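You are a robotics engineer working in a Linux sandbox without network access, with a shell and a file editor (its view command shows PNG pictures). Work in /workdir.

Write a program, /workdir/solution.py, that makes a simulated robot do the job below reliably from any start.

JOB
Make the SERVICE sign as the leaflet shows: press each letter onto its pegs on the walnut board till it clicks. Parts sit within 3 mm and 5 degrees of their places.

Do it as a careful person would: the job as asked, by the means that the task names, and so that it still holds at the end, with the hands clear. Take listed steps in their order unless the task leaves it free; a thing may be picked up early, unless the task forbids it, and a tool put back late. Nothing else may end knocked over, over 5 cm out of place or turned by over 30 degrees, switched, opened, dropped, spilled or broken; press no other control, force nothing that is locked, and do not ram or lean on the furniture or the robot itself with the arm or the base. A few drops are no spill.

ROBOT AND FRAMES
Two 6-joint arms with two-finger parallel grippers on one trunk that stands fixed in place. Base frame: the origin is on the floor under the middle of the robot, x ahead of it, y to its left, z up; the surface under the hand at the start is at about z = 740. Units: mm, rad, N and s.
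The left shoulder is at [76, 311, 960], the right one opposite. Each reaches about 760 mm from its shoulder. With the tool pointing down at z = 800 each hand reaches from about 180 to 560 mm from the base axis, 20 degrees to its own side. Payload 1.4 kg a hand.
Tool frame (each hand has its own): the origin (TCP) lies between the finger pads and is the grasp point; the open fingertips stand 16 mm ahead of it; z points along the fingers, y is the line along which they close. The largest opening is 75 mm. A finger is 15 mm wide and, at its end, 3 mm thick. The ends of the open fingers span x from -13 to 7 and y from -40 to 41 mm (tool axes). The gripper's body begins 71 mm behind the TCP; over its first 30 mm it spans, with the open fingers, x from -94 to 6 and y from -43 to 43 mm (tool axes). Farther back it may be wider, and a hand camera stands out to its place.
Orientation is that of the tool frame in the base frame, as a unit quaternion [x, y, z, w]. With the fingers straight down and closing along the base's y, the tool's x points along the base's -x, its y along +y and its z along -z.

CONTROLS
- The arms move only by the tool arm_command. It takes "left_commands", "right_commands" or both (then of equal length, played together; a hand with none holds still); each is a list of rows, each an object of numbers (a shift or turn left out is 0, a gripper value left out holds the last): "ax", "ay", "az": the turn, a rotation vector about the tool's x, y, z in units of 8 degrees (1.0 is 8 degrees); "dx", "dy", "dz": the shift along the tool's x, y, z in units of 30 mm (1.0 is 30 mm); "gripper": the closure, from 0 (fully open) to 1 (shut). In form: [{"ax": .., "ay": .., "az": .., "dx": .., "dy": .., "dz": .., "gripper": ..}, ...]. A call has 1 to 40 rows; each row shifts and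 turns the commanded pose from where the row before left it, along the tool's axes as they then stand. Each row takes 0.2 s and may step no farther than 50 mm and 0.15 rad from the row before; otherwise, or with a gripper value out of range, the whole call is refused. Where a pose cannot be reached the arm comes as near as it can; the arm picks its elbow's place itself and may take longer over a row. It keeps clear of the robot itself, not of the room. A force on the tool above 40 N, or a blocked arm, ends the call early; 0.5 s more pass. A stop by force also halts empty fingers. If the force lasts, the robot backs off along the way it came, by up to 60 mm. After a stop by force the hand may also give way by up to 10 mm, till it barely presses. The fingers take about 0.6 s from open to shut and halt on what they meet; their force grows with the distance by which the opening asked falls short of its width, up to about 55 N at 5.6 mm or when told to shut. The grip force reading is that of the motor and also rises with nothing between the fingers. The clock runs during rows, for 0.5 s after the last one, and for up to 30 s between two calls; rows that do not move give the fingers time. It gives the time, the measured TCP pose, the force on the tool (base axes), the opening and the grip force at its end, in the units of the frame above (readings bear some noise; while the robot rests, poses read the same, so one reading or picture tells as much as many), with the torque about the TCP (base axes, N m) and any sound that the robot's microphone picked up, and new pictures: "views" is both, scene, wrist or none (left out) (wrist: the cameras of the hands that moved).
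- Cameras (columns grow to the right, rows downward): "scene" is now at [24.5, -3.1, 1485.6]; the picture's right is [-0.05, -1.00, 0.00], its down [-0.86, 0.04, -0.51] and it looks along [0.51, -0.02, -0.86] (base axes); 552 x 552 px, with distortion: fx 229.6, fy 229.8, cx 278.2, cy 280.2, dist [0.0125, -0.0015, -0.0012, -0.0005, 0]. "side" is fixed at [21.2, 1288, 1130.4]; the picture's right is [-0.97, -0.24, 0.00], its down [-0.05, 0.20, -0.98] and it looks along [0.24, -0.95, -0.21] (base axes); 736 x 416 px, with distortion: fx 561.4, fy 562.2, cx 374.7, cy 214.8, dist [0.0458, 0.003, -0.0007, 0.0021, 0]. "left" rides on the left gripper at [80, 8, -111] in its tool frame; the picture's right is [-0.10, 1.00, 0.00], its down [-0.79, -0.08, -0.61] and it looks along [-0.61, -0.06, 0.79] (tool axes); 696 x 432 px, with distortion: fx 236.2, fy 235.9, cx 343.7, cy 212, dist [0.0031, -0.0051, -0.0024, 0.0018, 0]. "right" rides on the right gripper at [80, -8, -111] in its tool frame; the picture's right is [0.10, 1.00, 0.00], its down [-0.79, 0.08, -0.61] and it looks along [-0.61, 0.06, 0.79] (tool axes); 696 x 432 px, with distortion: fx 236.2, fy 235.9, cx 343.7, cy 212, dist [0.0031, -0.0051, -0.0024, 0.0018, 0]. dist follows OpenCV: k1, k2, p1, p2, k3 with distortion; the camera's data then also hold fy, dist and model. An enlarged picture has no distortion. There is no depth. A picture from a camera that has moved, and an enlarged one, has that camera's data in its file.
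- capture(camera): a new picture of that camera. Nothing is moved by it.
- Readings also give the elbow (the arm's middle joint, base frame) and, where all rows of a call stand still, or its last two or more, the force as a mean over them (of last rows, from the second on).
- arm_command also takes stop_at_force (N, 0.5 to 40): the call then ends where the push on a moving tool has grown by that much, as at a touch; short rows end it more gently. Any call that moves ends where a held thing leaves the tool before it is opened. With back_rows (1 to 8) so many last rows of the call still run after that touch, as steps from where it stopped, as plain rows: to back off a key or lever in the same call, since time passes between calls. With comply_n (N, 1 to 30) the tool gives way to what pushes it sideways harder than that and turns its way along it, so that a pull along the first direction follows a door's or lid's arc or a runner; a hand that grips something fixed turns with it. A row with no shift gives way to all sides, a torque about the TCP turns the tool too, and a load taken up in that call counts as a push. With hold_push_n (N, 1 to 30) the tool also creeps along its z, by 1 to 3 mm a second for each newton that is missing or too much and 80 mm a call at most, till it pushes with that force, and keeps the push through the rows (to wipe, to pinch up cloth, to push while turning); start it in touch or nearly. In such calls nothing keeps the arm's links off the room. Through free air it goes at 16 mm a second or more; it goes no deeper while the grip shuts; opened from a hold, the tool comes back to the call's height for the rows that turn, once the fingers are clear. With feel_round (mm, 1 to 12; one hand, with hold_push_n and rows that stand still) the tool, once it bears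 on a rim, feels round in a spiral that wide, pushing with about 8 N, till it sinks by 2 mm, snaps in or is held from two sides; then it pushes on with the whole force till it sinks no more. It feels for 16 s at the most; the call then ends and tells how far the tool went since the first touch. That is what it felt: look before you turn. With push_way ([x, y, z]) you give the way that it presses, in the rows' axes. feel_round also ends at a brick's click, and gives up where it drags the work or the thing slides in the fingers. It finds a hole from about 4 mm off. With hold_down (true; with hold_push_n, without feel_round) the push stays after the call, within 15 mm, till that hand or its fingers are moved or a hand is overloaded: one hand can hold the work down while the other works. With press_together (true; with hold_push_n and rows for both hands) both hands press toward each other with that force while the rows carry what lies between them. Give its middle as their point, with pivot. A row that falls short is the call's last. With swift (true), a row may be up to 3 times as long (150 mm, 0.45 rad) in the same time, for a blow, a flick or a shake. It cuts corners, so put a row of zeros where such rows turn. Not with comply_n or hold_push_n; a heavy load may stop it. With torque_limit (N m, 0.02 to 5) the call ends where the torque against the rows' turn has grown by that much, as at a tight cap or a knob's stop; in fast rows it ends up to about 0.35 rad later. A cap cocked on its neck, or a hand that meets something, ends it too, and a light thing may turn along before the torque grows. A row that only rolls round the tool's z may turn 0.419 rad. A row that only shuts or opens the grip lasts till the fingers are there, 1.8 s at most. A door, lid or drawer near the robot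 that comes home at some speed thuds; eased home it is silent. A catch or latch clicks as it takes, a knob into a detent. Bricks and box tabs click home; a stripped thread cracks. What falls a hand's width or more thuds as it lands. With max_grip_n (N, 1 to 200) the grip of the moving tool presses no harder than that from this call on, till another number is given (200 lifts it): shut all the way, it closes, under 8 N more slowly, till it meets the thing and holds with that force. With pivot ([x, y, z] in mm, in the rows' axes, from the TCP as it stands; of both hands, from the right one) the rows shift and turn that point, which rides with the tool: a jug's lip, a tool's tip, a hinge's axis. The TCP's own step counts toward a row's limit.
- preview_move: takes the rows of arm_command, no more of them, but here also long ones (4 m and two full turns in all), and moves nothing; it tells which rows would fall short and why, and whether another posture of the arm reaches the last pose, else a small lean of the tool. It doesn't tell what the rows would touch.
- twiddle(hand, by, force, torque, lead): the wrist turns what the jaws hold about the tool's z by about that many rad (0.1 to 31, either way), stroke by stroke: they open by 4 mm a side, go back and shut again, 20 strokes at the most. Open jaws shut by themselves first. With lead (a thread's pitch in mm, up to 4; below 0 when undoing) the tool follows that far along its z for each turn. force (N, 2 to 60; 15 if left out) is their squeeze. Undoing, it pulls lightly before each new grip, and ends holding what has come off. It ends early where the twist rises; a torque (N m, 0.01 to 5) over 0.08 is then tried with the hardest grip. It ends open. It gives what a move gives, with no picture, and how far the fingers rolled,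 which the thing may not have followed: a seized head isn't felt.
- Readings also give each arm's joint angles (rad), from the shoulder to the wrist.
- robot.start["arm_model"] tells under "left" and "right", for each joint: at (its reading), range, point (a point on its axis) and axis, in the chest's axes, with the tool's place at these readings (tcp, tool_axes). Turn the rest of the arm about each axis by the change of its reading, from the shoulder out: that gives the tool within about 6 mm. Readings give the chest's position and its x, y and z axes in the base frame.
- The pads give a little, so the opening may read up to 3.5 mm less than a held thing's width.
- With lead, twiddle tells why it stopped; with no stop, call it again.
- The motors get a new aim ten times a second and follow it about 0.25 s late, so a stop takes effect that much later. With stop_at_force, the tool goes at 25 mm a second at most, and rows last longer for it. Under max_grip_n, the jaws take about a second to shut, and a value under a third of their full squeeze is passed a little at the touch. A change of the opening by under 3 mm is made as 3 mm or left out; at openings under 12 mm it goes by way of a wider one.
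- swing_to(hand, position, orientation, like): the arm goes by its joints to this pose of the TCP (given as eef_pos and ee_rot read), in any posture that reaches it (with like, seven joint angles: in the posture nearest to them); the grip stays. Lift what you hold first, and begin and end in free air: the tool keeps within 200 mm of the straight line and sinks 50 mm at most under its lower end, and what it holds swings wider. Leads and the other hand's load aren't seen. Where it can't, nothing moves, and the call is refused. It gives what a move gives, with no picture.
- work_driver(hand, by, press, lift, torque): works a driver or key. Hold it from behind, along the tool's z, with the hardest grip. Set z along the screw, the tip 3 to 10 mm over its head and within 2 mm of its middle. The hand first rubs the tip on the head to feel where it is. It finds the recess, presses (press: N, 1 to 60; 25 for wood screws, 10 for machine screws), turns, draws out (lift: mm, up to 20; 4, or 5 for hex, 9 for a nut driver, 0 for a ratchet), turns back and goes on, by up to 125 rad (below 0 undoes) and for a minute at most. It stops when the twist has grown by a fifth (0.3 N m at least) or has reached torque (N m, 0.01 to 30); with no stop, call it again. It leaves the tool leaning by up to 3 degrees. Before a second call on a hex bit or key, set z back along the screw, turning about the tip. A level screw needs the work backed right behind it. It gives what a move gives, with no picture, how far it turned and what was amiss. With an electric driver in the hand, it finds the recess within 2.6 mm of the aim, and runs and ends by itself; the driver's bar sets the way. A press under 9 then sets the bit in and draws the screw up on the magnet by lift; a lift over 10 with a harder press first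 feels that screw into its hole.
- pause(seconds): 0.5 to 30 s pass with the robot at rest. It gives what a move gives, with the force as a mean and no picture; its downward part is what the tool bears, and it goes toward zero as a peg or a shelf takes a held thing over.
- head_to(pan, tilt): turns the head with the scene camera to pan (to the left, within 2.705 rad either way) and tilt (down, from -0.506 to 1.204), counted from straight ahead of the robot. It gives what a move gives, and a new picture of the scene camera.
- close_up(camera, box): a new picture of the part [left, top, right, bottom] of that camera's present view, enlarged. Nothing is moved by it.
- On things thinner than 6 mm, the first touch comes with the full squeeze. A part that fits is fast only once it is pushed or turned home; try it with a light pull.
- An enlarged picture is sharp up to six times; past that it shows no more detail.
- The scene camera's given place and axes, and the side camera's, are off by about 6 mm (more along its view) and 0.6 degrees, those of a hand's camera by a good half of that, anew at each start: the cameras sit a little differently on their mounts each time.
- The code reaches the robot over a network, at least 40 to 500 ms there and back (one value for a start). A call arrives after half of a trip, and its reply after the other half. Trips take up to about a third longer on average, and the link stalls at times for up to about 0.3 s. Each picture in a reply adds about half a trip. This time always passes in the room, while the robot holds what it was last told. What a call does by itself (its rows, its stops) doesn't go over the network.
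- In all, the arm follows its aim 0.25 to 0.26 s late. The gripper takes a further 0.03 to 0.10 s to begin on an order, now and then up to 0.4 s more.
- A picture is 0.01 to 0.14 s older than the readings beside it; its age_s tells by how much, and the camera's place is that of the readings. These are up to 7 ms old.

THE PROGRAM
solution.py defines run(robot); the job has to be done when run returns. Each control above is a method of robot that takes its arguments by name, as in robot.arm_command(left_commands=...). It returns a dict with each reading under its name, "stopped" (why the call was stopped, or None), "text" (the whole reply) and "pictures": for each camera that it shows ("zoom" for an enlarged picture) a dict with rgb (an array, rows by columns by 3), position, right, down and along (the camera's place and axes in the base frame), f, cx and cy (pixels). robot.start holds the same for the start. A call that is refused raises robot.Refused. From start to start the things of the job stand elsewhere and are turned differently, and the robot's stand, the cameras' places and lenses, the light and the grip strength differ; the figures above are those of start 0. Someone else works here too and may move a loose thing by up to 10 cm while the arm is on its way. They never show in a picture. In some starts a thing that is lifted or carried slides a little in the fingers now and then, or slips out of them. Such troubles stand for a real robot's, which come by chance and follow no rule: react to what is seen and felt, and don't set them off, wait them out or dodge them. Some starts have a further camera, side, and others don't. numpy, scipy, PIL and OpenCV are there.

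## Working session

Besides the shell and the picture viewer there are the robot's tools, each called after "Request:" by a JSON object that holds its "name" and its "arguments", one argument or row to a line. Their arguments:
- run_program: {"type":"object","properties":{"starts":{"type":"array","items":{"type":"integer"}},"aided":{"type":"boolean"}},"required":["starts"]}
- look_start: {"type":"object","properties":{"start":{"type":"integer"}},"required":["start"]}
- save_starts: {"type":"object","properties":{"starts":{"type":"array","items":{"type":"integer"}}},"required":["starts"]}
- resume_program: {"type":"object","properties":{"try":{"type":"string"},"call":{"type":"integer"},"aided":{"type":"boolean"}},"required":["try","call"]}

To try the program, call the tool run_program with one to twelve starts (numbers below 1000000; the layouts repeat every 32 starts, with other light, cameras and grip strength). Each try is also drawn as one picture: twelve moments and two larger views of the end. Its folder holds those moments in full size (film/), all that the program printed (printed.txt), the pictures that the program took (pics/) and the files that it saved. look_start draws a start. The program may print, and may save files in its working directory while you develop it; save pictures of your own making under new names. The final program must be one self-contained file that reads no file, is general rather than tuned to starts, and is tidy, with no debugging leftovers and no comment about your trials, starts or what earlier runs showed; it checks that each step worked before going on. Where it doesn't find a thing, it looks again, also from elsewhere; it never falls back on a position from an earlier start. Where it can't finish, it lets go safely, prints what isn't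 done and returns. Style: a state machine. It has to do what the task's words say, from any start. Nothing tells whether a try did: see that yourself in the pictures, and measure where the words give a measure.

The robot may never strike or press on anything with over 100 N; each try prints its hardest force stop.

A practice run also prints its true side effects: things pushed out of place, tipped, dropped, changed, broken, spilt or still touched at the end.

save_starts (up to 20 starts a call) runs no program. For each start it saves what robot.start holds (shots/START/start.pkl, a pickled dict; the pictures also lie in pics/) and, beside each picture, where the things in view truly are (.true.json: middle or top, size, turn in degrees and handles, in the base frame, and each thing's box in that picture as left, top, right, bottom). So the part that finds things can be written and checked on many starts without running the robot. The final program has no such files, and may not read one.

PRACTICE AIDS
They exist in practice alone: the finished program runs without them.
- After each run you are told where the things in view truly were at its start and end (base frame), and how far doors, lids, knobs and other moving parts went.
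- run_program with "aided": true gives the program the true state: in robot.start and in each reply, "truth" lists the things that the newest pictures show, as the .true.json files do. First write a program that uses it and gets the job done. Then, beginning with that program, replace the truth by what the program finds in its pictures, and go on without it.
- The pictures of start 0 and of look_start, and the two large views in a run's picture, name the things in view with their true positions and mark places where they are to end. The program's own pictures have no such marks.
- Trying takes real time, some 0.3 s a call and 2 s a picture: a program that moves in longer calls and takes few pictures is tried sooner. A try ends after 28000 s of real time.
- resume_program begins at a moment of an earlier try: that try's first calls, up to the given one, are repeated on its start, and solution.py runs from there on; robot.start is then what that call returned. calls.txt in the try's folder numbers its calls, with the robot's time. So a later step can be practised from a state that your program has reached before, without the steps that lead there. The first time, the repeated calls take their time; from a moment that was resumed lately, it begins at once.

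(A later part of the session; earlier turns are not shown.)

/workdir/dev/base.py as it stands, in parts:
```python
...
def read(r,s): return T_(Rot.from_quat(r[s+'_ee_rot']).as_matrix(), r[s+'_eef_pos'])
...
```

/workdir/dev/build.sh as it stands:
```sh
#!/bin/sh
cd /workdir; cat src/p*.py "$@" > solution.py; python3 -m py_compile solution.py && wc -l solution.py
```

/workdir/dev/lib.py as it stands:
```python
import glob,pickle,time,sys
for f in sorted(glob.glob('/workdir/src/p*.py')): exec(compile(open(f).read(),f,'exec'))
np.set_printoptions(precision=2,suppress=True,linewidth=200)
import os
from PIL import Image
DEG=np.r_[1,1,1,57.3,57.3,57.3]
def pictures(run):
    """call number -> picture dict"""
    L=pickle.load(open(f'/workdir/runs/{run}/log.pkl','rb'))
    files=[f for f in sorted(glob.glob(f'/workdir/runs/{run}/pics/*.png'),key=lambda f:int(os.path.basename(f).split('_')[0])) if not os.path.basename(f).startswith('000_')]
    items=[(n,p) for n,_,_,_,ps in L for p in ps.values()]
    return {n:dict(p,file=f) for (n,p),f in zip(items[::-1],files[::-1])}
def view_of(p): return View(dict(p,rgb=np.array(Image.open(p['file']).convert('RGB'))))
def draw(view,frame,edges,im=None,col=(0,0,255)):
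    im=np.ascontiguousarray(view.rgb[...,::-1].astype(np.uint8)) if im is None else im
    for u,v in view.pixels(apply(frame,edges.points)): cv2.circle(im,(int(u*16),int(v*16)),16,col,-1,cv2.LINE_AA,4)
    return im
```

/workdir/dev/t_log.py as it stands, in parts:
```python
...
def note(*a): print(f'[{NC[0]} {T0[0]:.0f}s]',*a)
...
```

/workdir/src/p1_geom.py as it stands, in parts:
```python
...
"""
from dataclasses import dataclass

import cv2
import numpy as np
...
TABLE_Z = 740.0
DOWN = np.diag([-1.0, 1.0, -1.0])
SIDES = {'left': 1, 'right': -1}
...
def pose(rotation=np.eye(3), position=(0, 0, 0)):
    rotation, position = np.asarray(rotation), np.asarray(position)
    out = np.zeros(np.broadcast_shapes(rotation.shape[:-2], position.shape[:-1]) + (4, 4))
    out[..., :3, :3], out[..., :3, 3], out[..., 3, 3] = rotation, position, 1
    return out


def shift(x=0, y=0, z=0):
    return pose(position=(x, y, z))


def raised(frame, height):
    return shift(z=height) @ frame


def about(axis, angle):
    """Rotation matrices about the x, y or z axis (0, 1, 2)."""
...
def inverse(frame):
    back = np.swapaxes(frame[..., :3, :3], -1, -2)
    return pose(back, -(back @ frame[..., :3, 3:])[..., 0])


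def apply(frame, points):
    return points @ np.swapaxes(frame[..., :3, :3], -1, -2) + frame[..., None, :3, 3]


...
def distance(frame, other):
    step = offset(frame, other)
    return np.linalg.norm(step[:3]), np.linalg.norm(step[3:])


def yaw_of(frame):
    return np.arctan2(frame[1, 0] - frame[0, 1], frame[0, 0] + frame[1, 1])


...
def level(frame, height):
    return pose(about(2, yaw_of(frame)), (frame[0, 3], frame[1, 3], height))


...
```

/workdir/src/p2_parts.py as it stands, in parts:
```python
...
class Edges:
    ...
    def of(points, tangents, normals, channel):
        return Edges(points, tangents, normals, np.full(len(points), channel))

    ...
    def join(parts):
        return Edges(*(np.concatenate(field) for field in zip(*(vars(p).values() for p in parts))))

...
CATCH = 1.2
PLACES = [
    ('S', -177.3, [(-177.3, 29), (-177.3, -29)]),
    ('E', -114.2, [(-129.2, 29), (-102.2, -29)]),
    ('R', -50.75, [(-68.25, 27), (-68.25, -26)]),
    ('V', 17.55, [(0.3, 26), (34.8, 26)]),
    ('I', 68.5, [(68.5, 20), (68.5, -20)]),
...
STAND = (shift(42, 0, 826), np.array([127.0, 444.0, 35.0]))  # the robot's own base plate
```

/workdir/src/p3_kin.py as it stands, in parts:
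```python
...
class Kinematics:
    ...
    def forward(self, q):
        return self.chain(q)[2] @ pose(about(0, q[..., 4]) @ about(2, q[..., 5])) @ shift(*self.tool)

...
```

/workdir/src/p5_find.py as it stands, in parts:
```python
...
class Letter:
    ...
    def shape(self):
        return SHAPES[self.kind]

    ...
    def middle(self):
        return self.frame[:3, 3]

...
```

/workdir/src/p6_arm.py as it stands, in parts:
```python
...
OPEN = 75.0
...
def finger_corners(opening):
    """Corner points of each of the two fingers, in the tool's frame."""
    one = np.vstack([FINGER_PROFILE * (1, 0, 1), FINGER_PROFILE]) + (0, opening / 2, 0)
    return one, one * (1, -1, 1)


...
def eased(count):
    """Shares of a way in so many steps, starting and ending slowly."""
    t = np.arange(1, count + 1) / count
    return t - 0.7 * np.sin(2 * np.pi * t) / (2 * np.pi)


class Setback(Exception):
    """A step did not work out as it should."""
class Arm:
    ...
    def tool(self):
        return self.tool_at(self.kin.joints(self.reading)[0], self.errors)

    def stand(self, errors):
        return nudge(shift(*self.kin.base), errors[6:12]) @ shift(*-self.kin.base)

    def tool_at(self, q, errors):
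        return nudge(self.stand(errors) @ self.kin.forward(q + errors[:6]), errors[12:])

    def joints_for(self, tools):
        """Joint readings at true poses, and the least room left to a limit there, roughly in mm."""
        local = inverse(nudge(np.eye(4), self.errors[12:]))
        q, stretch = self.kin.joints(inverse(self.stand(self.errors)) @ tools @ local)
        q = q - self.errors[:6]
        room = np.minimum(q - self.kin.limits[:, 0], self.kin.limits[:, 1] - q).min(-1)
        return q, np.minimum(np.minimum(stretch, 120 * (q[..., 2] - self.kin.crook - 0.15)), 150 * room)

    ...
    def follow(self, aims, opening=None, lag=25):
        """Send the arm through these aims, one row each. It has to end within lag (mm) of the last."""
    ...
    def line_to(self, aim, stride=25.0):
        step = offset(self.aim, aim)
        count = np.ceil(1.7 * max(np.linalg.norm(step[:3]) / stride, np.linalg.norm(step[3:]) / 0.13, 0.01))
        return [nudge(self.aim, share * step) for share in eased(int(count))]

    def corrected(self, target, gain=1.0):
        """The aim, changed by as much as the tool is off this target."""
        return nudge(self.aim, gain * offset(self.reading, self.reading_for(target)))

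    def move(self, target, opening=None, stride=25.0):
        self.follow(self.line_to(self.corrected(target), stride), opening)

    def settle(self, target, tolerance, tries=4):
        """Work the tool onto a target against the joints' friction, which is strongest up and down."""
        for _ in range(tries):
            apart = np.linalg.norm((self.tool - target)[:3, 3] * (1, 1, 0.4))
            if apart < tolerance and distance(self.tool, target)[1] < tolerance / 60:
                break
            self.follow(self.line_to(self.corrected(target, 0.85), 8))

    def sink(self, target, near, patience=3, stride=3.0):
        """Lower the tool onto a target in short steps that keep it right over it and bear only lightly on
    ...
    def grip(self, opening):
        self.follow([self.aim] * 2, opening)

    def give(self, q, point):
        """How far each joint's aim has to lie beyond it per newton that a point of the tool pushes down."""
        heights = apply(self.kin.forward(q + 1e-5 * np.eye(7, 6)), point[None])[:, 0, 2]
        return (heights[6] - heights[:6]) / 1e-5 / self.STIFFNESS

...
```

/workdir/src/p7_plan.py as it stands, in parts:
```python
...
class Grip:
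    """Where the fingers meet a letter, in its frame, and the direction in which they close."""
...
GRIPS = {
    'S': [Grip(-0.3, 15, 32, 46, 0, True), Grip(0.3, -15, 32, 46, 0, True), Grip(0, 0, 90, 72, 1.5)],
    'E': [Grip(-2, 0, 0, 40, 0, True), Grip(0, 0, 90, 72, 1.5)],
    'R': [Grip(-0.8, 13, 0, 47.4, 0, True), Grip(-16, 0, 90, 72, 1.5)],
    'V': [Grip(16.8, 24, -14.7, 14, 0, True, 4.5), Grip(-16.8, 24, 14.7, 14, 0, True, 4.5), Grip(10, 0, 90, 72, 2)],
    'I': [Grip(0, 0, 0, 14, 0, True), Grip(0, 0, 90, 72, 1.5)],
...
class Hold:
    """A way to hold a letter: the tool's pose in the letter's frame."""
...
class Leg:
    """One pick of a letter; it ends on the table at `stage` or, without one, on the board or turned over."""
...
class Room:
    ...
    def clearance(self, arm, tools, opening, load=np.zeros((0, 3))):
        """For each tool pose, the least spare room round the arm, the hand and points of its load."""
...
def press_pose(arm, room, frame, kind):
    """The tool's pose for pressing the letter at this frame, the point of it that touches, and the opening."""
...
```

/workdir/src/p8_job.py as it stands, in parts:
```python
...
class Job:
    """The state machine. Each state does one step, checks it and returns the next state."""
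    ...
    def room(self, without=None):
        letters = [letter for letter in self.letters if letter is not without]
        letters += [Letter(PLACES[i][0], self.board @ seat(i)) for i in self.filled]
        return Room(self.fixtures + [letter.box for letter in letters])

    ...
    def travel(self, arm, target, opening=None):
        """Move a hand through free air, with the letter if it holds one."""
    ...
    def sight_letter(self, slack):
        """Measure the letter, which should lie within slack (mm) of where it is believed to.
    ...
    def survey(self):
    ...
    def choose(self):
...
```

```bash
cd /workdir; cat > dev/offline.py <<'E'
exec(open('dev/lib.py').read())
import json,copy
def survey_file(n): return glob.glob(f'runs/012_start{n}/survey.pkl' if n<12 else f'runs/02[01]_start{n+32}/survey.pkl')[0]
class Fake:
    class Refused(Exception): pass
    def __init__(s,n):
        s.start=pickle.load(open(f'shots/{n}/start.pkl','rb')); s.P=pickle.load(open(survey_file(n),'rb')); s.k=0
    def head_to(s,**k): s.k=0; return {'pictures':{'scene':s.P[0]}}
    def close_up(s,**k): s.k+=1; return {'pictures':{'zoom':s.P[s.k]}}
def truth(n):
    d=json.load(open(f'shots/{n}/pics/000_scene.true.json')); return d if isinstance(d,list) else d['things']
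def surveyed(n):
    job=Job(Fake(n)); job.park=lambda arms:None
    job.survey(); return job
E
cat > dev/test_survey.py <<'E'
exec(open('dev/offline.py').read())
for n in map(int,sys.argv[1:]) if sys.argv[1:] else range(32):
    t=time.time(); job=surveyed(n); t=time.time()-t
    errs=[]; 
    for th in truth(n):
        k=th['name'][-1].upper()
        c=[l for l in job.letters if np.linalg.norm(l.middle[:2]-th['centre'][:2])<25]
        if not c or c[0].kind[-1]!=k: errs.append(('MISS',k,th['centre'],[l.kind for l in c])); continue
        per=180 if k in 'SI' else 360
        dy=(np.degrees(yaw_of(c[0].frame))-th['yaw']+per/2)%per-per/2
        if abs(dy)>5 or (k=='I' and c[0].kind!='lying I'): errs.append((c[0].kind,round(dy)))
    lf=[f for f in job.fixtures if f[1][1]>200 and f[1][2]>100]
    print(n,round(t,1),''.join(sorted(l.kind[0] for l in job.letters)),job.board[:2,3].round(),round(np.degrees(yaw_of(job.board))),'leaflet',[(f[0][:2,3].round(),round(np.degrees(np.arctan2(-f[0][0,1],f[0][1,1])))) for f in lf],len(job.spots),errs)
E
python3 dev/test_survey.py
```

```text
0 1.3 CEEFLRSVl [437. -73.] -90 leaflet [(array([793.,  23.]), -9)] 324 [('lying I', 9)]
1 1.2 CEEFLRSVl [ 439. -167.] -89 leaflet [(array([ 803., -167.]), 8)] 284 [('lying I', 9)]
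2 1.2 CEEFLRSVl [438. -20.] -90 leaflet [(array([795., -85.]), 3)] 341 [('lying I', 8)]
3 1.2 CEEFLRSVl [492.  27.] -90 leaflet [(array([797., -73.]), -3)] 321 [('lying I', 9)]
4 1.2 CEEFLRSVl [ 491. -124.] -90 leaflet [(array([860., -51.]), 2)] 279 [('lying I', 9)]
5 1.1 CEEFLRSVl [ 490. -118.] -90 leaflet [(array([ 853., -128.]), -5)] 290 [('lying I', 9)]
6 1.1 CEEFLRSVl [439. -12.] -90 leaflet [(array([817.,  29.]), -6)] 360 [('lying I', 9)]
7 1.2 CEEFLRSVl [438.  26.] -89 leaflet [(array([803., -57.]), -2)] 345 [('lying I', 10)]
8 1.2 CEEFLRSVl [ 450. -130.] -90 leaflet [(array([ 809., -122.]), 1)] 275 [('lying I', 9)]
9 1.1 CEEFLRSVl [441. -71.] -90 leaflet [(array([812.,  -1.]), -8)] 312 [('lying I', 8)]
10 1.2 CEEFLRSVl [442.  29.] -90 leaflet [(array([817., 117.]), 5)] 348 [('lying I', 8)]
11 1.1 CEEFLRSVl [ 440. -125.] -90 leaflet [(array([ 800., -108.]), 6)] 300 [('lying I', 9)]
12 1.2 CEEFLRSVl [ 447. -120.] -90 leaflet [(array([ 802., -126.]), 9)] 280 [('lying I', 8)]
13 1.2 CEEFLRSVl [ 441. -119.] -90 leaflet [(array([ 815., -134.]), 9)] 303 [('lying I', 8)]
14 1.2 CEEFLRSVl [488. -74.] -90 leaflet [(array([ 848., -191.]), -10)] 318 [('lying I', 9)]
15 1.2 CEEFLRSVl [ 441. -117.] -89 leaflet [(array([ 790., -188.]), -2)] 289 [('lying I', 9)]
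16 1.2 CEEFLRSVl [436.  34.] -90 leaflet [(array([803.,  57.]), 9)] 345 [('lying I', 9)]
17 1.2 CEEFLRSVl [438. -74.] -90 leaflet [(array([ 813., -114.]), -17)] 323 [('lying I', 8)]
18 1.2 CEEFLRSVl [441. -19.] -90 leaflet [(array([815.,  -8.]), -5)] 336 [('lying I', 9)]
19 1.2 CEEFLRSVl [440.  30.] -90 leaflet [(array([795., -27.]), -15)] 335 [('lying I', 9)]
20 1.1 CEEFLRSVl [ 445. -125.] -90 leaflet [(array([ 799., -155.]), 9)] 288 [('lying I', 9)]
21 1.2 CEEFLRSVl [493.  23.] -90 leaflet [(array([867., -35.]), 17)] 311 [('lying I', 8)]
22 1.1 CEEFLRSVl [436. -71.] -90 leaflet [(array([ 803., -170.]), 1)] 335 [('lying I', 9)]
23 1.1 CEEFLRSVl [493. -16.] -90 leaflet [(array([868.,  36.]), 0)] 345 [('lying I', 9)]
24 1.2 CEEFLRSVl [489.  78.] -90 leaflet [(array([773.,  -3.]), 16)] 308 [('lying I', 9)]
25 1.2 CEEFLRSVl [440. -69.] -90 leaflet [(array([ 771., -153.]), -4)] 311 [('lying I', 9), ('MISS', 'T', [752.0, -156.0, 873.0], [])]
26 1.1 CEEFLRSVl [439.  35.] -90 leaflet [(array([811.,  90.]), -8)] 343 [('lying I', 9)]
27 1.1 CEEFLRSVl [532. -71.] -91 leaflet [(array([880.,  28.]), 14)] 284 [('lying I', 9)]
28 1.2 CEEFLRSVl [488. -23.] -90 leaflet [(array([873.,   7.]), 14)] 330 [('lying I', 9)]
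29 1.1 CEEFLRSVl [ 493. -119.] -90 leaflet [(array([ 849., -230.]), 7)] 275 [('lying I', 9)]
30 1.1 CEEFLRSVl [487. -22.] -90 leaflet [(array([860.,   6.]), -3)] 335 [('lying I', 8)]
31 1.1 CEEFLRSVl [487. -68.] -89 leaflet [(array([ 799., -137.]), 7)] 310 [('lying I', 10)]
```

```bash
cd /workdir; cat > dev/test_plan.py <<'E'
exec(open('dev/offline.py').read())
def play(n,seed=None):
    job=surveyed(n); out=[]
    if seed is not None:
        rng=np.random.default_rng(seed*100+n)
        for arm in job.arms:
            arm.errors[:6]=rng.normal(size=6)*radians([0.6,0.6,0.6,1,1.8,2.5]); arm.errors[6:9]=rng.normal(size=3)*(3,3,1)+(4,0,0)
    t0=time.time(); worst=0
    while len(job.filled)<7:
        t=time.time()
        try: nxt=job.choose()
        except Setback as e: out.append(f'SETBACK {e}'); break
        worst=max(worst,time.time()-t)
        if nxt!=job.approach: out.append('NOPLAN:'+PLACES[job.place][0]); break
        leg,l=job.leg,job.letter; h=leg.hold
        tag=f"{l.kind[-1] if l.kind!='lying I' else 'i'}{h.arm.side[0]}{'T' if h.grip.tight else ''}{h.pitch}"
        if leg.stage is not None: l.frame=leg.stage; out.append(tag+f'>({l.middle[0]:.0f},{l.middle[1]:.0f})')
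        elif l.turned: l.kind='I'; l.frame=level(l.frame,TABLE_Z+19); out.append(tag+'~')
        else:
            job.letters.remove(l)
            try: press_pose(h.arm,job.room(),raised(job.goal,CATCH),l.kind)
            except Setback: tag+='!PRESS'
            job.filled.append(job.place); out.append(tag)
    print(n,len(out),f'{worst:.1f}s',' '.join(out),flush=True)
if __name__=='__main__':
    seed=int(os.environ['SEED']) if 'SEED' in os.environ else None
    for n in map(int,sys.argv[1:]) if sys.argv[1:] else range(32): play(n,seed)
E
python3 dev/test_plan.py
```

```text
0 12 0.3s Sl10 El0 Rl48>(520,360) Rl10 Vr0 il-12>(400,450) ilT20~ Il0>(280,120) Ir0 Cl0>(280,30) Cr0 Er-12
1 12 0.4s Sr28>(280,0) Sl0 El10 Rr10 Vr20 irT20~ Ir0>(280,-90) Ir0 Cl10>(280,120) Cr0 Er0>(310,-570) Er0
2 7 0.5s Sl0 El0>(370,360) El0 Rr10 Vr35>(550,-420) Vr0 NOPLAN:I
3 13 0.5s Sl0 El10 Rr20>(310,-90) Rl10 Vr-24>(310,-120) Vl20 il28>(370,390) ilT20~ Il0>(310,-60) Ir10 Cr10 Er28>(490,-450) Er0
4 1 0.3s NOPLAN:S
5 13 0.3s Sl0 Er20 Rr35>(310,-120) Rr10 Vr10 il10>(400,270) ilT20~ Il0>(310,30) Ir0 Cl10>(310,30) Cr0 ErT28>(370,-570) Er0
6 14 0.5s Sl10>(400,390) Sl0 Er0>(280,-150) El0 Rr20 Vr10 il0>(370,390) ilT20~ Il0>(280,120) Ir0 Cl10>(280,90) Cr0 El20>(280,-60) Er0
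7 14 0.5s Sl0 El28>(520,420) El0 Rr-12>(280,-60) Rl0 Vr10 il35>(490,420) ilT20~ Il0>(490,420) Il10 Cl0>(280,90) Cr0 ErT35>(490,-450) Er0
8 12 0.2s Sl10 Er10 Rr-24>(280,-210) Rr0 Vr0 il0>(310,180) ilT20~ Il0>(280,0) Ir0 Cl0>(310,150) Cr0 Er20
9 11 0.3s Sl0 El0 Rr10 Vr20 il0>(400,300) ilT20~ Il0>(280,90) Ir0 Cl0>(280,90) Cr0 Er20
10 13 0.5s Sl35>(400,510) Sl0 El-12 Rl0 VrT20>(550,-390) Vr10 il0>(370,510) ilT20~ Il0>(460,510) Il10 Cl20 Er35>(490,-450) Er0
11 13 0.4s Sl0 Er42>(340,240) El10 Rr20>(550,-450) Rr0 Vr0>(370,-570) Vr0 ilT20~ Il0>(280,-90) Ir0 Cr0 ErT28>(400,-570) Er0
12 15 0.5s Sl10 El0>(430,300) El10 Rr28>(400,-570) Rr0 Vr35>(400,-570) Vr0 il0>(430,300) ilT20~ Il0>(280,60) Ir0 Cl-12>(280,0) Cr0 Er20>(400,-570) Er0
13 13 0.4s Sl0 El10 Rr20 Vr-24>(400,-570) Vr0 il0>(490,360) ilT20~ Il0>(280,60) Ir0 Cl0>(280,0) Cr0 ErT48>(430,-570) Er0
14 11 0.3s Sl0 El10 Rr10 Vr10 ilT20~ Il0>(310,120) Ir0 Cr0>(310,-90) Cr0 Er0>(310,-270) Er0
15 12 0.4s Sl28>(550,210) Sl0 El10 Rr0 Vr0 ir35>(400,-570) irT20~ Ir0>(400,-570) Ir0 Cl0>(280,30) Cr0 Er-12
16 12 0.6s Sl-12 El0>(400,450) El0 Rr48>(310,-90) Rl0 Vr10 ilT35>(490,450) ilT20~ Il10 Cr10 Er20>(490,-450) Er0
17 13 0.6s Sl0 Er35>(280,0) El0 Rr10>(550,-390) Rr10 Vr10 ilT20~ Il0>(280,0) Ir0 Cl-12>(280,-30) Cr0 Er48>(460,-570) Er0
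18 11 0.4s Sl10 El0 Rr0>(280,-90) Rl10 Vr10 ilT20~ Il-12>(280,0) Ir0 Cl0>(280,90) Cr0 Er0
19 11 0.5s Sl20>(520,420) Sl0 El0>(430,570) El0 Rr20 Vr10 ilT20>(400,570) ilT20~ Il10 Cl20 Er-12
20 13 0.5s Sl0 Er10>(280,-210) Er10 Rr0 Vr0 il20>(520,270) ilT20~ Il10>(280,30) Ir0 Cl0>(280,60) Cr0 Er-24>(400,-570) Er0
21 12 0.5s Sl0 Er20>(310,-60) El0 Rr0>(310,-90) Rl10 Vr20 ilT20~ Il20 Cl10>(310,90) Cr10 ElT48>(310,60) Er0
22 12 0.3s Sl0 Er10 Rr-24>(520,-510) Rr10 Vr0 il0>(430,300) ilT20~ Il0>(280,60) Ir0 Cl0>(280,90) Cr0 Er0
23 13 0.5s Sl0 El10 Rr42>(310,0) Rl10 Vr0>(310,-120) Vr10 il0>(430,390) ilT20~ Il0>(310,90) Ir10 Cl28>(310,60) Cr10 Er0
24 11 0.4s Sl0 El0 Rr0>(310,-120) Rl10 Vl10 ilT20~ Ir20 Cl0>(310,120) Cr10 Er20>(490,-420) Er10
25 13 0.5s Sl10>(430,390) Sl0 Er10 Rr10 Vr20>(460,-540) Vr0 il10>(430,330) ilT20~ Il0>(280,-60) Ir0 Cr0 El0>(280,0) Er0
26 13 0.6s Sl0 El-12 Rr35>(280,150) Rl0 Vl-12>(460,480) Vl10 il0>(490,420) ilT20~ Il0>(490,450) Il10 Cl20 Er0>(400,-450) Er0
27 11 0.4s Sl0>(400,270) Sl10 El20 Rr20 Vr20 il0>(400,300) ilT20~ Il0>(340,-30) Ir10 Cr10 NOPLAN:E
28 7 0.7s Sl0 Er-12>(310,-90) El10 RrT35>(310,-60) Rl10 Vr10 NOPLAN:I
29 15 0.5s Sl10>(490,360) Sl0 Er35>(370,-570) Er20 Rr0>(310,-210) Rr10 Vr42>(370,-570) Vr10 il10>(520,270) ilT20~ Il10>(310,30) Ir0 Cl0>(310,-30) Cr0 NOPLAN:E
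30 14 0.6s Sl0 El20 Rr35>(310,-90) Rl10 Vr35>(340,-450) Vr10 il-12>(340,270) ilT20~ Il0>(310,90) Ir10 Cl0>(310,90) Cr0 Er0>(460,-510) Er0
31 11 0.4s Sl0 El10 Rl20 Vr10 ir28>(310,-150) irT20~ Ir0>(310,-150) Ir0 ClT35>(310,0) Cr0 Er20
```

```bash
cd /workdir; cat > dev/feas.py <<'E'
exec(open('dev/offline.py').read())
def feas(n,kind,near):
    job=surveyed(n)
    l=min((l for l in job.letters if l.kind[-1]==kind),key=lambda l:np.linalg.norm(l.middle[:2]-near))
    place=[p[0] for p in PLACES].index(kind) if kind!='E' else 6
    job.filled=list(range(place)); used=[p[0] for p in PLACES[:place]]
    for k in used: job.letters.remove([o for o in job.letters if o.kind[-1]==k and o is not l][0])
    room=job.room(l); print('layout',n,l.kind,l.middle[:2].round(),'yaw',round(np.degrees(yaw_of(l.frame))))
    for arm in job.arms:
        for pitch in (-35,-24,20,28,35,42,48,55):
            row=''
            for deg in range(0,360,6):
                g=Grip(0,0,deg,40); T=l.frame@g.tool(l.shape.thickness,False,pitch)
                way=np.array([raised(T,h) for h in (0,18,36,55)])
                r=arm.joints_for(way)[1].min(); c=room.clearance(arm,way,58).min()
                row+=' ' if r<-6 else '.' if r<4 else '#' if c>0 else '+' if c>-8 else 'x'
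            if row.strip(): print(f'{arm.side[0]}{pitch:4d}|{row}|')
    print('     |'+''.join(f'{d:<5d}' for d in range(0,360,30)))
for a in [(2,'I',(705,225)),(4,'S',(671,-66)),(27,'E',(753,-476)),(28,'I',(619,-25)),(29,'E',(714,153))]: feas(*a)
E
python3 dev/feas.py
```

```text
layout 2 lying I [713. 223.] yaw 113
l  42|                                                    .#####. |
l  48|+.                                               .#######+++|
l  55|xxx                                             #########xxx|
     |0    30   60   90   120  150  180  210  240  270  300  330  
layout 4 S [681. -70.] yaw 164
r  42|                                                 .###.      |
r  48|                                              ++++++++++#   |
r  55|                                            xxxxxxxxxxx##++ |
     |0    30   60   90   120  150  180  210  240  270  300  330  
layout 27 E [ 751. -481.] yaw -54
     |0    30   60   90   120  150  180  210  240  270  300  330  
layout 28 lying I [625. -27.] yaw 0
l  42|      .++xxxxx.                                             |
l  48|    +++++++++++++                                           |
l  55|   #+xxxxxxxxxxxxx                                          |
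r  35|                #######.                                    |
r  42|             xxxxxx+#######                                 |
r  48|           .+++++++++++++++#                                |
r  55|          .xxxxxxxxxxxxxxx+##                               |
     |0    30   60   90   120  150  180  210  240  270  300  330  
layout 29 E [726. 153.] yaw 37
l  48|     ####.                                                  |
l  55|  #########+x                                               |
     |0    30   60   90   120  150  180  210  240  270  300  330  
```

```bash
cd /workdir; cat > dev/t_x5.py <<'E'
RESUME='/workdir/runs/018_start4/ck_22_choose.pkl'; RESUME_STATE='first'
class JOB(Job):
    def first(self):
        arm=self.arms[1]
        for kind,pitch,vec in (('S',45,(-50,0,0)),('R',35,(-30,-30,0)),('V',5,(60,20,0))):
            self.letter=letter=[l for l in self.letters if l.kind==kind][0]
            self.leg=Leg(Hold(arm,GRIPS[kind][0],False,0,np.eye(4)))
            def tool():
                c={'S':(0,0,0),'R':(-17,0,0),'V':(0,-22,0)}[kind]
                p=apply(letter.frame,np.array([c]))[0]
                h=np.arctan2(*(p-arm.kin.base)[1::-1])
                return pose(about(2,h)@about(1,-radians(pitch))@DOWN,p)@shift(-6,0,-16)
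            note(kind,'room',arm.joints_for(tool())[1],self.room(letter).clearance(arm,tool(),0))
            self.travel(arm,raised(tool(),40),OPEN)
            self.sight_letter(24); f0=letter.frame.copy(); T=tool()
            arm.move(raised(T,10),0); arm.settle(raised(T,8),2)
            arm.sink(raised(T,-2),1.0,2)
            note('contact',(arm.tool-T)[:3,3],arm.force)
            tip=np.array([6,0,16.]); t0=arm.tool
            for k in range(1,4):
                W=shift(*np.array(vec)*k/3)@T
                aim=arm.corrected(W); aim[2,3]=arm.aim[2,3]
                arm.follow(arm.line_to(aim,6)); note('drag',(arm.tool-W)[:3,3],arm.force)
            moved=(arm.tool-t0)[:3,3]
            arm.move(raised(arm.tool,40),stride=10); arm.grip(OPEN)
            letter.frame=shift(*moved[:2])@letter.frame
            if self.sight_letter(24) is None: letter.frame=f0; self.sight_letter(24)
            note('RESULT',kind,'tool',moved,'letter',(letter.frame-f0)[:3,3],np.degrees(yaw_of(letter.frame)-yaw_of(f0)))
E
dev/build.sh dev/t_log.py dev/t_x5.py; sed -i "s/    print('\\\\n'\*1500)//" dev/t_log.py; tail -3 dev/t_log.py; dev/build.sh dev/t_log.py dev/t_x5.py
```

```text
1560 solution.py
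    pickle.dump(spy.log,open('log.pkl','wb'))

JOB=Job
1560 solution.py
```

Request:
{"name": "resume_program", "arguments": {
  "try": "018_start4",
  "call": 22
}}

```text
start 4: the program ran to its end; ended at 125 s after 46 calls; force stops 0; side effects: none; picture: runs/022_start4/film.png
truly, at the start (base frame, mm): letter s middle [671.0, -66.0, 749.0], turned -16.0 degrees; letter e middle [318.0, -85.0, 749.0], turned 175.0 degrees; letter r middle [652.0, -174.0, 749.0], turned -29.0 degrees; letter v middle [287.0, -505.0, 749.0], turned -55.0 degrees; letter i middle [619.0, 379.0, 747.0], turned -125.0 degrees; letter c middle [495.0, 301.0, 749.0], turned -111.0 degrees; letter e middle [357.0, -337.0, 749.0], turned 144.0 degrees; letter l middle [615.0, 80.0, 749.0], turned -95.0 degrees; letter f middle [462.0, -442.0, 749.0], turned -96.0 degrees
truly, at the end (base frame, mm): letter s middle [671.0, -66.0, 749.0], turned -16.0 degrees; letter e middle [318.0, -85.0, 749.0], turned 175.0 degrees; letter r middle [635.0, -187.0, 749.0], turned -27.0 degrees; letter v middle [346.0, -486.0, 749.0], turned -54.0 degrees; letter i middle [619.0, 379.0, 747.0], turned -125.0 degrees; letter c middle [495.0, 301.0, 749.0], turned -111.0 degrees; letter e middle [357.0, -337.0, 749.0], turned 144.0 degrees; letter f middle [462.0, -442.0, 749.0], turned -96.0 degrees
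[22 0s] S room 23.567753091243333 19.877164466275325
[22 0s] travel right [670.77 -72.51 814.56] 43 30.0
[25 67s] letter S 0.76 0.97 [ 2.11  2.48  3.43  0.18 -1.28 -0.03]
[27 70s]    sink [ 0.13  0.55 10.69] [0.4 0.2 0.7]
[28 71s]    sink [-0.26 -0.27  6.81] [-3.2 -1.8  0.5]
[29 72s]    sink [0.03 0.13 5.61] [-0.5 -1.3  0.5]
[30 73s]    sink [-0.27  0.32  3.11] [-2.4 -0.8  0.7]
[31 74s]    sink [ 1.64 -0.97  2.93] [-0.9 -0.1  0.8]
[32 75s]    sink [2.91 0.64 2.65] [-5.  -1.2  1.4]
[32 75s] contact [2.91 0.64 0.65] [-5.  -1.2  1.4]
[33 77s] drag [2.9  3.53 1.38] [1.6 0.5 1. ]
[34 79s] drag [ -9.44  -4.19 -14.57] [ 2.9  0.6 -0.9]
[35 80s] drag [  0.57  -0.33 -14.75] [ 2.4  0.8 -0.6]
[38 84s] letter S 0.72 0.88 [50.84 16.01  0.14  0.08 -0.39 -0.59]
[38 84s] RESULT S tool [-52.34  -0.98 -15.4 ] letter [0.66 0.84 0.  ] -0.5794214308879541
[38 84s] R room 46.59621086304804 43.8929783623063
[38 84s] travel right [ 639.6  -170.74  815.55] 5 17.3
[40 86s] letter R 0.99 0.98 [ 1.26  0.63 -0.99 -0.03  0.35 -0.08]
[42 88s]    sink [ 3.79  0.33 14.58] [-1.4 -0.9  0.5]
[43 90s]    sink [-0.87 -0.94  8.75] [ 0.4 -0.5 -0.2]
[44 91s]    sink [-1.57  0.34  5.43] [-4.2 -1.8 -0.1]
[45 92s]    sink [-0.05 -0.75  3.46] [-1.4 -0.3  0.5]
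[46 93s]    sink [1.14 0.17 3.38] [0.1 0.1 1. ]
[47 94s]    sink [3.1  0.79 3.61] [0.9 0.8 2.4]
[47 94s] contact [3.1  0.79 1.61] [0.9 0.8 2.4]
[48 95s] drag [5.77 4.27 1.41] [2.  1.  1.4]
[49 97s] drag [ 0.12 -0.49  1.68] [0.9 0.9 0.6]
[50 99s] drag [0.22 0.96 1.38] [2.6 1.  0.9]
[53 102s] letter R 0.99 0.98 [ 6.47 21.81 -0.59 -0.1   0.04  2.25]
[53 102s] RESULT R tool [-32.88 -29.83  -0.22] letter [-16.56 -13.95   0.  ] 2.280417420093021
[53 102s] V room 145.22714573524684 27.605875651577158
[53 102s] travel right [ 278.18 -523.    815.46] 22 12.0
[55 108s] letter V 1.0 0.98 [ 4.48 -5.29  2.99 -1.42 -0.85 -0.48]
[58 111s]    sink [-1.34  0.39  7.82] [-0.8  0.4  1. ]
[59 112s]    sink [-0.72  0.73  4.71] [ 0.4 -0.7  0.7]
[60 113s]    sink [-0.6  -0.44  2.4 ] [-0.1 -0.1  0.3]
[61 114s]    sink [-0.2  -0.34  1.91] [-0.5  1.9  1.6]
[62 115s]    sink [-0.4  -0.44  1.7 ] [-0.7  0.2  3.2]
[62 115s] contact [-0.4  -0.44 -0.3 ] [-0.7  0.2  3.2]
[63 117s] drag [-3.59 -0.95 -0.19] [-1.1  0.4  1.8]
[64 119s] drag [ 0.35 -0.99 -0.08] [ 0.4 -1.8  2.2]
[65 121s] drag [ 0.86 -1.14 -0.37] [-2.   0.2  2.8]
[68 124s] letter V 1.0 0.98 [-0.94 -1.59 -0.03  0.13  0.03  1.6 ]
[68 124s] RESULT V tool [61.26 19.29 -0.07] letter [59.35 19.11  0.  ] 1.5929357656579997
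```

```bash
cd /workdir; cp -r src /tmp/src_v1; cat > src/p7_plan.py <<'E'
# ---------------------------------------------------------------- planning

HOVER = 55.0       # height over a grip from which the hand looks, and at which letters travel
PITCHES = (-24, -12, 0, 10, 20, 28, 35, 42, 48)
STEEP_PITCHES = (-32, 52, 56)
TURN_OVER = (-28, 44)


@dataclass(frozen=True)
class Grip:
    """Where the fingers meet a letter, in its frame, and the direction in which they close.

    Only a snug grip serves to put the letter on its pegs. In a rough one it may turn as the fingers shut.
    """
    x: float
    y: float
    degrees: float
    width: float
    style: str = 'snug'
    gap: float = 9.0

    @property
    def opening(self):
        return min(self.width + 2 * self.gap, OPEN)

    @property
    def cost(self):
        return {'snug': 0, 'tight': 1.5, 'rough': 2 + self.width / 100}[self.style]

    def tool(self, thickness, flipped, pitch):
        """The tool's pose in the letter's frame, with the fingers leaning away from the camera by pitch."""
        lean = about(1, -radians(pitch)) @ DOWN
        x, z = np.meshgrid(np.linspace(0, 1, 12), np.linspace(-14, 16, 31))
        pad = np.stack([6 - x * (11.3 + 0.86 * (16 - z)), 0 * x, z], -1).reshape(-1, 3) @ lean.T
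        floor = min(np.interp(pitch, (48, 56), (3, 10)), thickness - 7)
        height = floor - thickness - pad[:, 2].min()
        touching = pad[pad[:, 2] + height < 0, 0]
        heading = pose(about(2, radians(self.degrees - 90 + 180 * flipped)), (self.x, self.y, 0))
        return heading @ pose(lean, (-touching.mean(), 0, height))


GRIPS = {
    'S': [Grip(-0.3, 15, 32, 46), Grip(0.3, -15, 32, 46), Grip(0, 0, 90, 72, 'tight')],
    'E': [Grip(-2, 0, 0, 40), Grip(0, 0, 90, 72, 'tight')],
    'R': [Grip(-0.8, 13, 0, 47.4), Grip(-16, 0, 90, 72, 'tight')],
    'V': [Grip(16.8, 24, -14.7, 14, gap=4.5), Grip(-16.8, 24, 14.7, 14, gap=4.5)],
    'I': [Grip(0, 0, 0, 14), Grip(0, 0, 90, 72, 'tight')],
    'C': [Grip(-17.5, 0, 0, 14), Grip(0, 0, 90, 71.6, 'tight')],
    'lying I': [Grip(0, 0, 0, 19), Grip(0, 0, 90, 72, 'tight')],
}

# Where the fingertips press a letter home: (x, y, directions of the line between them, their opening).
ANY_WAY = range(0, 180, 15)
PRESSES = {'S': (0, 0, ANY_WAY, 0), 'E': (-1, 0, ANY_WAY, 0), 'R': (-12, -2, ANY_WAY, 0), 'V': (0, 13, [0], 25),
           'I': (0, 0, ANY_WAY, 0), 'C': (-11, -19, ANY_WAY, 0)}


def rough_grips(shape):
    """Grips right across a letter, from all sides, wherever its two walls are fairly square to the fingers."""
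    for degrees in range(0, 180, 8):
        heading = about(2, radians(degrees))
        rim = shape.rim.moved(pose(heading.T))
        for along in range(-28, 29, 7):
            apart = np.abs(rim.points[:, 1] - along)
            walls, band = rim[apart < 4], rim.points[apart < 13, 0]
            first, last = (walls.normals[walls.points[:, 0] == end] for end in (band.min(), band.max()))
            order = np.argsort(walls.points[:, 0])
            if len(order) < 4 or np.ptp(band) > 65:
                continue
            if min(-walls.normals[order[:2], 0].max(), walls.normals[order[-2:], 0].min()) > 0.81:
                x, y, _ = heading @ ((band.min() + band.max()) / 2, along, 0)
                yield Grip(x, y, degrees, np.ptp(band), 'rough', 7)


@dataclass
class Hold:
    """A way to hold a letter: the tool's pose in the letter's frame."""
    arm: Arm
    grip: Grip
    flipped: bool
    pitch: float
    tool: np.ndarray

    @property
    def effort(self):
        return 1 + self.grip.cost + (self.pitch / 60) ** 2


@dataclass
class Leg:
    """One pick of a letter; it ends on the table at `stage` or, without one, on the board or turned over."""
    letter: Letter
    hold: Hold
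    stage: np.ndarray
    cost: float


def hand_points(side, opening):
    """Points on the hand in the tool's frame, each with the room that it needs."""
    fingers = np.vstack(finger_corners(opening))
    body = [(x, y, z) for x, z in ((-60, -42), (-94, -60), (6, -60), (-94, -100), (6, -100), (-94, -140))
            for y in (-45, -15, 15, 45)]
    camera = [(x, 8 * SIDES[side] + y, z) for x, z in ((64, -103), (86, -103), (99, -117), (80, -131))
              for y in (-22, 0, 22)]
    return np.vstack([fingers, body, camera]), np.r_[[2.0] * len(fingers), [7.0] * len(body), [4.0] * len(camera)]


class Room:
    """Boxes that the arms keep clear of."""

    def __init__(self, boxes):
        self.backs = inverse(np.array([frame for frame, _ in boxes]))
        self.halves = np.array([half for _, half in boxes])

    def gaps(self, points):
        local = np.einsum('bij,...j->...bi', self.backs[:, :3, :3], points) + self.backs[:, :3, 3]
        beyond = np.abs(local) - self.halves
        return (np.linalg.norm(np.maximum(beyond, 0), axis=-1) + np.minimum(beyond.max(-1), 0)).min(-1)

    def clearance(self, arm, tools, opening, load=np.zeros((0, 3))):
        """For each tool pose, the least spare room round the arm, the hand and points of its load."""
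        points, needs = hand_points(arm.side, opening)
        hand = self.gaps(apply(tools, np.vstack([points, load]))) - np.r_[needs, [3.0] * len(load)]
        q = arm.joints_for(tools)[0]
        as_read = Room([STAND]).gaps(apply(arm.kin.forward(q), points)) - needs - 7
        elbow, joint, link = arm.kin.chain(q + arm.errors[:6])
        wrist = apply(link, np.array([(0, 0, 0), (-50, 0, -10), (-100, 0, 0)]))
        limbs = np.concatenate([wrist, np.stack([joint, (joint + elbow) / 2], -2)], -2)
        limbs = self.gaps(apply(arm.stand(arm.errors), limbs)) - 48
        return np.concatenate([hand, as_read, limbs], -1).min(-1)

    def admits(self, arm, tools, opening, hover):
        """Whether the hand is clear of everything at these poses and on its way straight up from them."""
        way = np.array([raised(tools, height) for height in np.linspace(0, hover, 5)])
        return self.clearance(arm, way, opening).min() > 0


def reach_cost(arm, tools, hover):
    room = np.minimum(arm.joints_for(tools)[1], arm.joints_for(raised(tools, hover))[1])
    return np.where(room > 3, 0.8 * np.exp(-np.abs(room) / 10), np.inf)


class Planner:
    """Finds the cheapest chain of picks that brings a letter to its place, or turns it over."""

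    def __init__(self, arms, room, letter, goal, failures):
        """goal is the letter's frame when it is home; failures are the holds that did not work on it."""
        self.arms, self.room, self.letter, self.failures = arms, room, letter, failures
        self.goal = None if letter.turned else goal
        self.holds = self.holds_with(GRIPS[letter.kind], PITCHES)

    def holds_with(self, grips, pitches):
        thickness = self.letter.shape.thickness
        return [Hold(arm, grip, flipped, pitch, grip.tool(thickness, flipped, pitch))
                for grip in grips for flipped in (False, True) for pitch in pitches for arm in self.arms]

    def effort(self, hold):
        alike = [one for one in self.failures if (one.arm, one.grip) == (hold.arm, hold.grip)]
        return hold.effort + sum(0.3 + 0.7 * (one.pitch == hold.pitch) for one in alike)

    def add_rough_holds(self):
        """For a letter that is hard to get at: add the best few rough holds that fit it where it lies."""
        grips = [*GRIPS[self.letter.kind], *rough_grips(self.letter.shape)]
        holds = self.holds_with(grips, PITCHES + STEEP_PITCHES)
        tools = self.letter.frame @ np.array([hold.tool for hold in holds])
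        reach = {arm: reach_cost(arm, tools, HOVER) for arm in self.arms}
        costs = np.array([reach[hold.arm][k] + self.effort(hold) for k, hold in enumerate(holds)])
        best = (holds[k] for k in np.argsort(costs) if np.isfinite(costs[k]))
        self.holds += islice((hold for hold in best if self.is_clear(hold, self.letter.frame)), 12)

    def sweep(self, hold, last):
        """The tool's poses in the letter's frame that a pick with this hold takes in."""
        if last and self.goal is None:
            return np.array([hold.grip.tool(self.letter.shape.thickness, hold.flipped, pitch) for pitch in TURN_OVER])
        return hold.tool[None]

    def is_clear(self, hold, frame, last=False):
        return self.room.admits(hold.arm, frame @ self.sweep(hold, last), hold.grip.opening, HOVER)

    def ending(self, hold):
        """What it costs to do the last pick with this hold."""
        if self.goal is None:
            return 0 if hold.grip.style == 'tight' and hold.pitch == 20 else np.inf
        tool = self.goal @ hold.tool
        if hold.grip.style != 'snug' or not self.room.admits(hold.arm, tool, hold.grip.width + 8, 30):
            return np.inf
        return reach_cost(hold.arm, tool, 30) + (hold.pitch / 26) ** 4

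    def costs(self, frames, last, usable):
        table = np.full((len(frames), len(self.holds)), np.inf)
        for k in np.flatnonzero(usable):
            hold = self.holds[k]
            table[:, k] = reach_cost(hold.arm, frames[:, None] @ self.sweep(hold, last), HOVER).max(1)
        return table

    def first_leg(self, stages, stage_costs):
        """The first pick of the best chain, or None; stages are frames at which the letter may be set down."""
        ending = np.array([self.ending(hold) for hold in self.holds])
        effort = np.array([self.effort(hold) for hold in self.holds])
        frames = np.concatenate([self.letter.frame[None], stages])
        final = self.costs(frames, True, np.isfinite(ending)) + ending + effort
        reach = self.costs(frames, False, np.ones(len(self.holds)))
        for _ in range(1500):
            chain, cost = self.cheapest(final, reach, effort, np.r_[np.inf, stage_costs])
            if not np.isfinite(cost):
                break
            blocked = [(i, k, last) for i, k, last in chain if not self.is_clear(self.holds[k], frames[i], last)]
            if not blocked:
                return Leg(self.letter, self.holds[chain[0][1]], frames[chain[1][0]] if chain[1:] else None, cost)
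            for i, k, last in blocked:
                (final if last else reach)[i, k] = np.inf
        return None

    @staticmethod
    def cheapest(final, reach, effort, parking):
        """The best chain of up to three picks, as (frame, hold, whether last) at each pick and set-down."""
        levels = [(final, None)]
        for _ in range(2):
            onward = reach + (levels[-1][0].min(1) + parking)[:, None]
            levels.append((reach + onward.min(0) + effort, onward.argmin(0)))
        best = int(np.argmin([table[0].min() for table, _ in levels]))
        chain, at = [], 0
        for table, stage in levels[best::-1]:
            k = table[at].argmin()
            chain.append((at, k, stage is None))
            if stage is not None:
                at = stage[k]
                chain.append((at, k, False))
        return chain, levels[best][0][0].min()


def press_pose(arm, room, frame, kind):
    """The tool's pose for pressing the letter at this frame, the point of it that touches, and the opening."""
    x, y, directions, opening = PRESSES[kind]
    options = []
    for degrees in (one + flip for one in directions for flip in (-90, 90)):
        for pitch in PITCHES:
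            tip = np.array([np.clip(pitch, -5.3, 6), 0, 16])
            tool = frame @ pose(about(2, radians(degrees)) @ about(1, -radians(pitch)) @ DOWN, (x, y, 0)) @ shift(*-tip)
            strain = np.linalg.norm(arm.give(arm.joints_for(tool)[0], tip)[3:])
            options.append((reach_cost(arm, tool, 20) + 150 * strain + 0.4 * distance(arm.tool, tool)[1], tool, tip))
    for cost, tool, tip in sorted(options, key=lambda option: option[0]):
        if np.isfinite(cost) and room.clearance(arm, raised(tool, 6), opening) > 0:
            return tool, tip, opening
    raise Setback(f'the {arm.side} hand cannot reach the {kind} to press it')


def free_path(arm, room, target, opening, load=np.zeros((0, 3))):
    """Tool poses from here to the target: straight in the joints, or bowed up and out to clear things."""
    start, end = arm.joints_for(arm.tool)[0], arm.joints_for(target)[0]
    probe = arm.kin.forward(start + np.linspace(0, 1, 21)[:, None] * (end - start))
    steps = np.array([distance(a, b) for a, b in zip(probe, probe[1:])]).max(0) * 20
    best, best_spare = None, -np.inf
    for up, out in sorted(((u, o) for u in (0, 15, 35, 70, 120) for o in (0, -40, 40, 90, 150)), key=np.linalg.norm):
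        count = int(1.7 * max((steps[0] + np.pi * np.hypot(up, out)) / 46, steps[1] / 0.135)) + 2
        shares = np.r_[0, np.sort(np.r_[eased(count), np.linspace(0.02, 0.98, 25)])]
        bow = pose(position=np.sin(np.pi * shares)[:, None] * (out, 0, up))
        tools = bow @ arm.tool_at(start + shares[:, None] * (end - start), arm.errors)
        gap, play = room.clearance(arm, tools, opening, load), arm.joints_for(tools)[1]
        wanted = np.minimum(np.interp(shares, (0, 0.2, 0.8, 1), (gap[0] - 1, 8, 8, gap[-1] - 1)), 8)
        spare = min((gap - wanted).min(), 5 * (play.min() - min(play[0] - 0.5, play[-1] - 0.5, 3)))
        if spare > best_spare:
            best, best_spare = tools[np.searchsorted(shares, eased(count))], spare
        if spare >= 0:
            break
    return best, best_spare


E
python3 - <<'E'
s=open('/workdir/src/p7_plan.py').read()
s=s.replace("            first, last = (walls.normals[walls.points[:, 0] == end] for end in (band.min(), band.max()))\n","")
open('/workdir/src/p7_plan.py','w').write(s)
s=open('/workdir/src/p1_geom.py').read()
s=s.replace("from dataclasses import dataclass\n","from dataclasses import dataclass\nfrom itertools import islice\n")
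open('/workdir/src/p1_geom.py','w').write(s)
E
```

```text
(no output)
```

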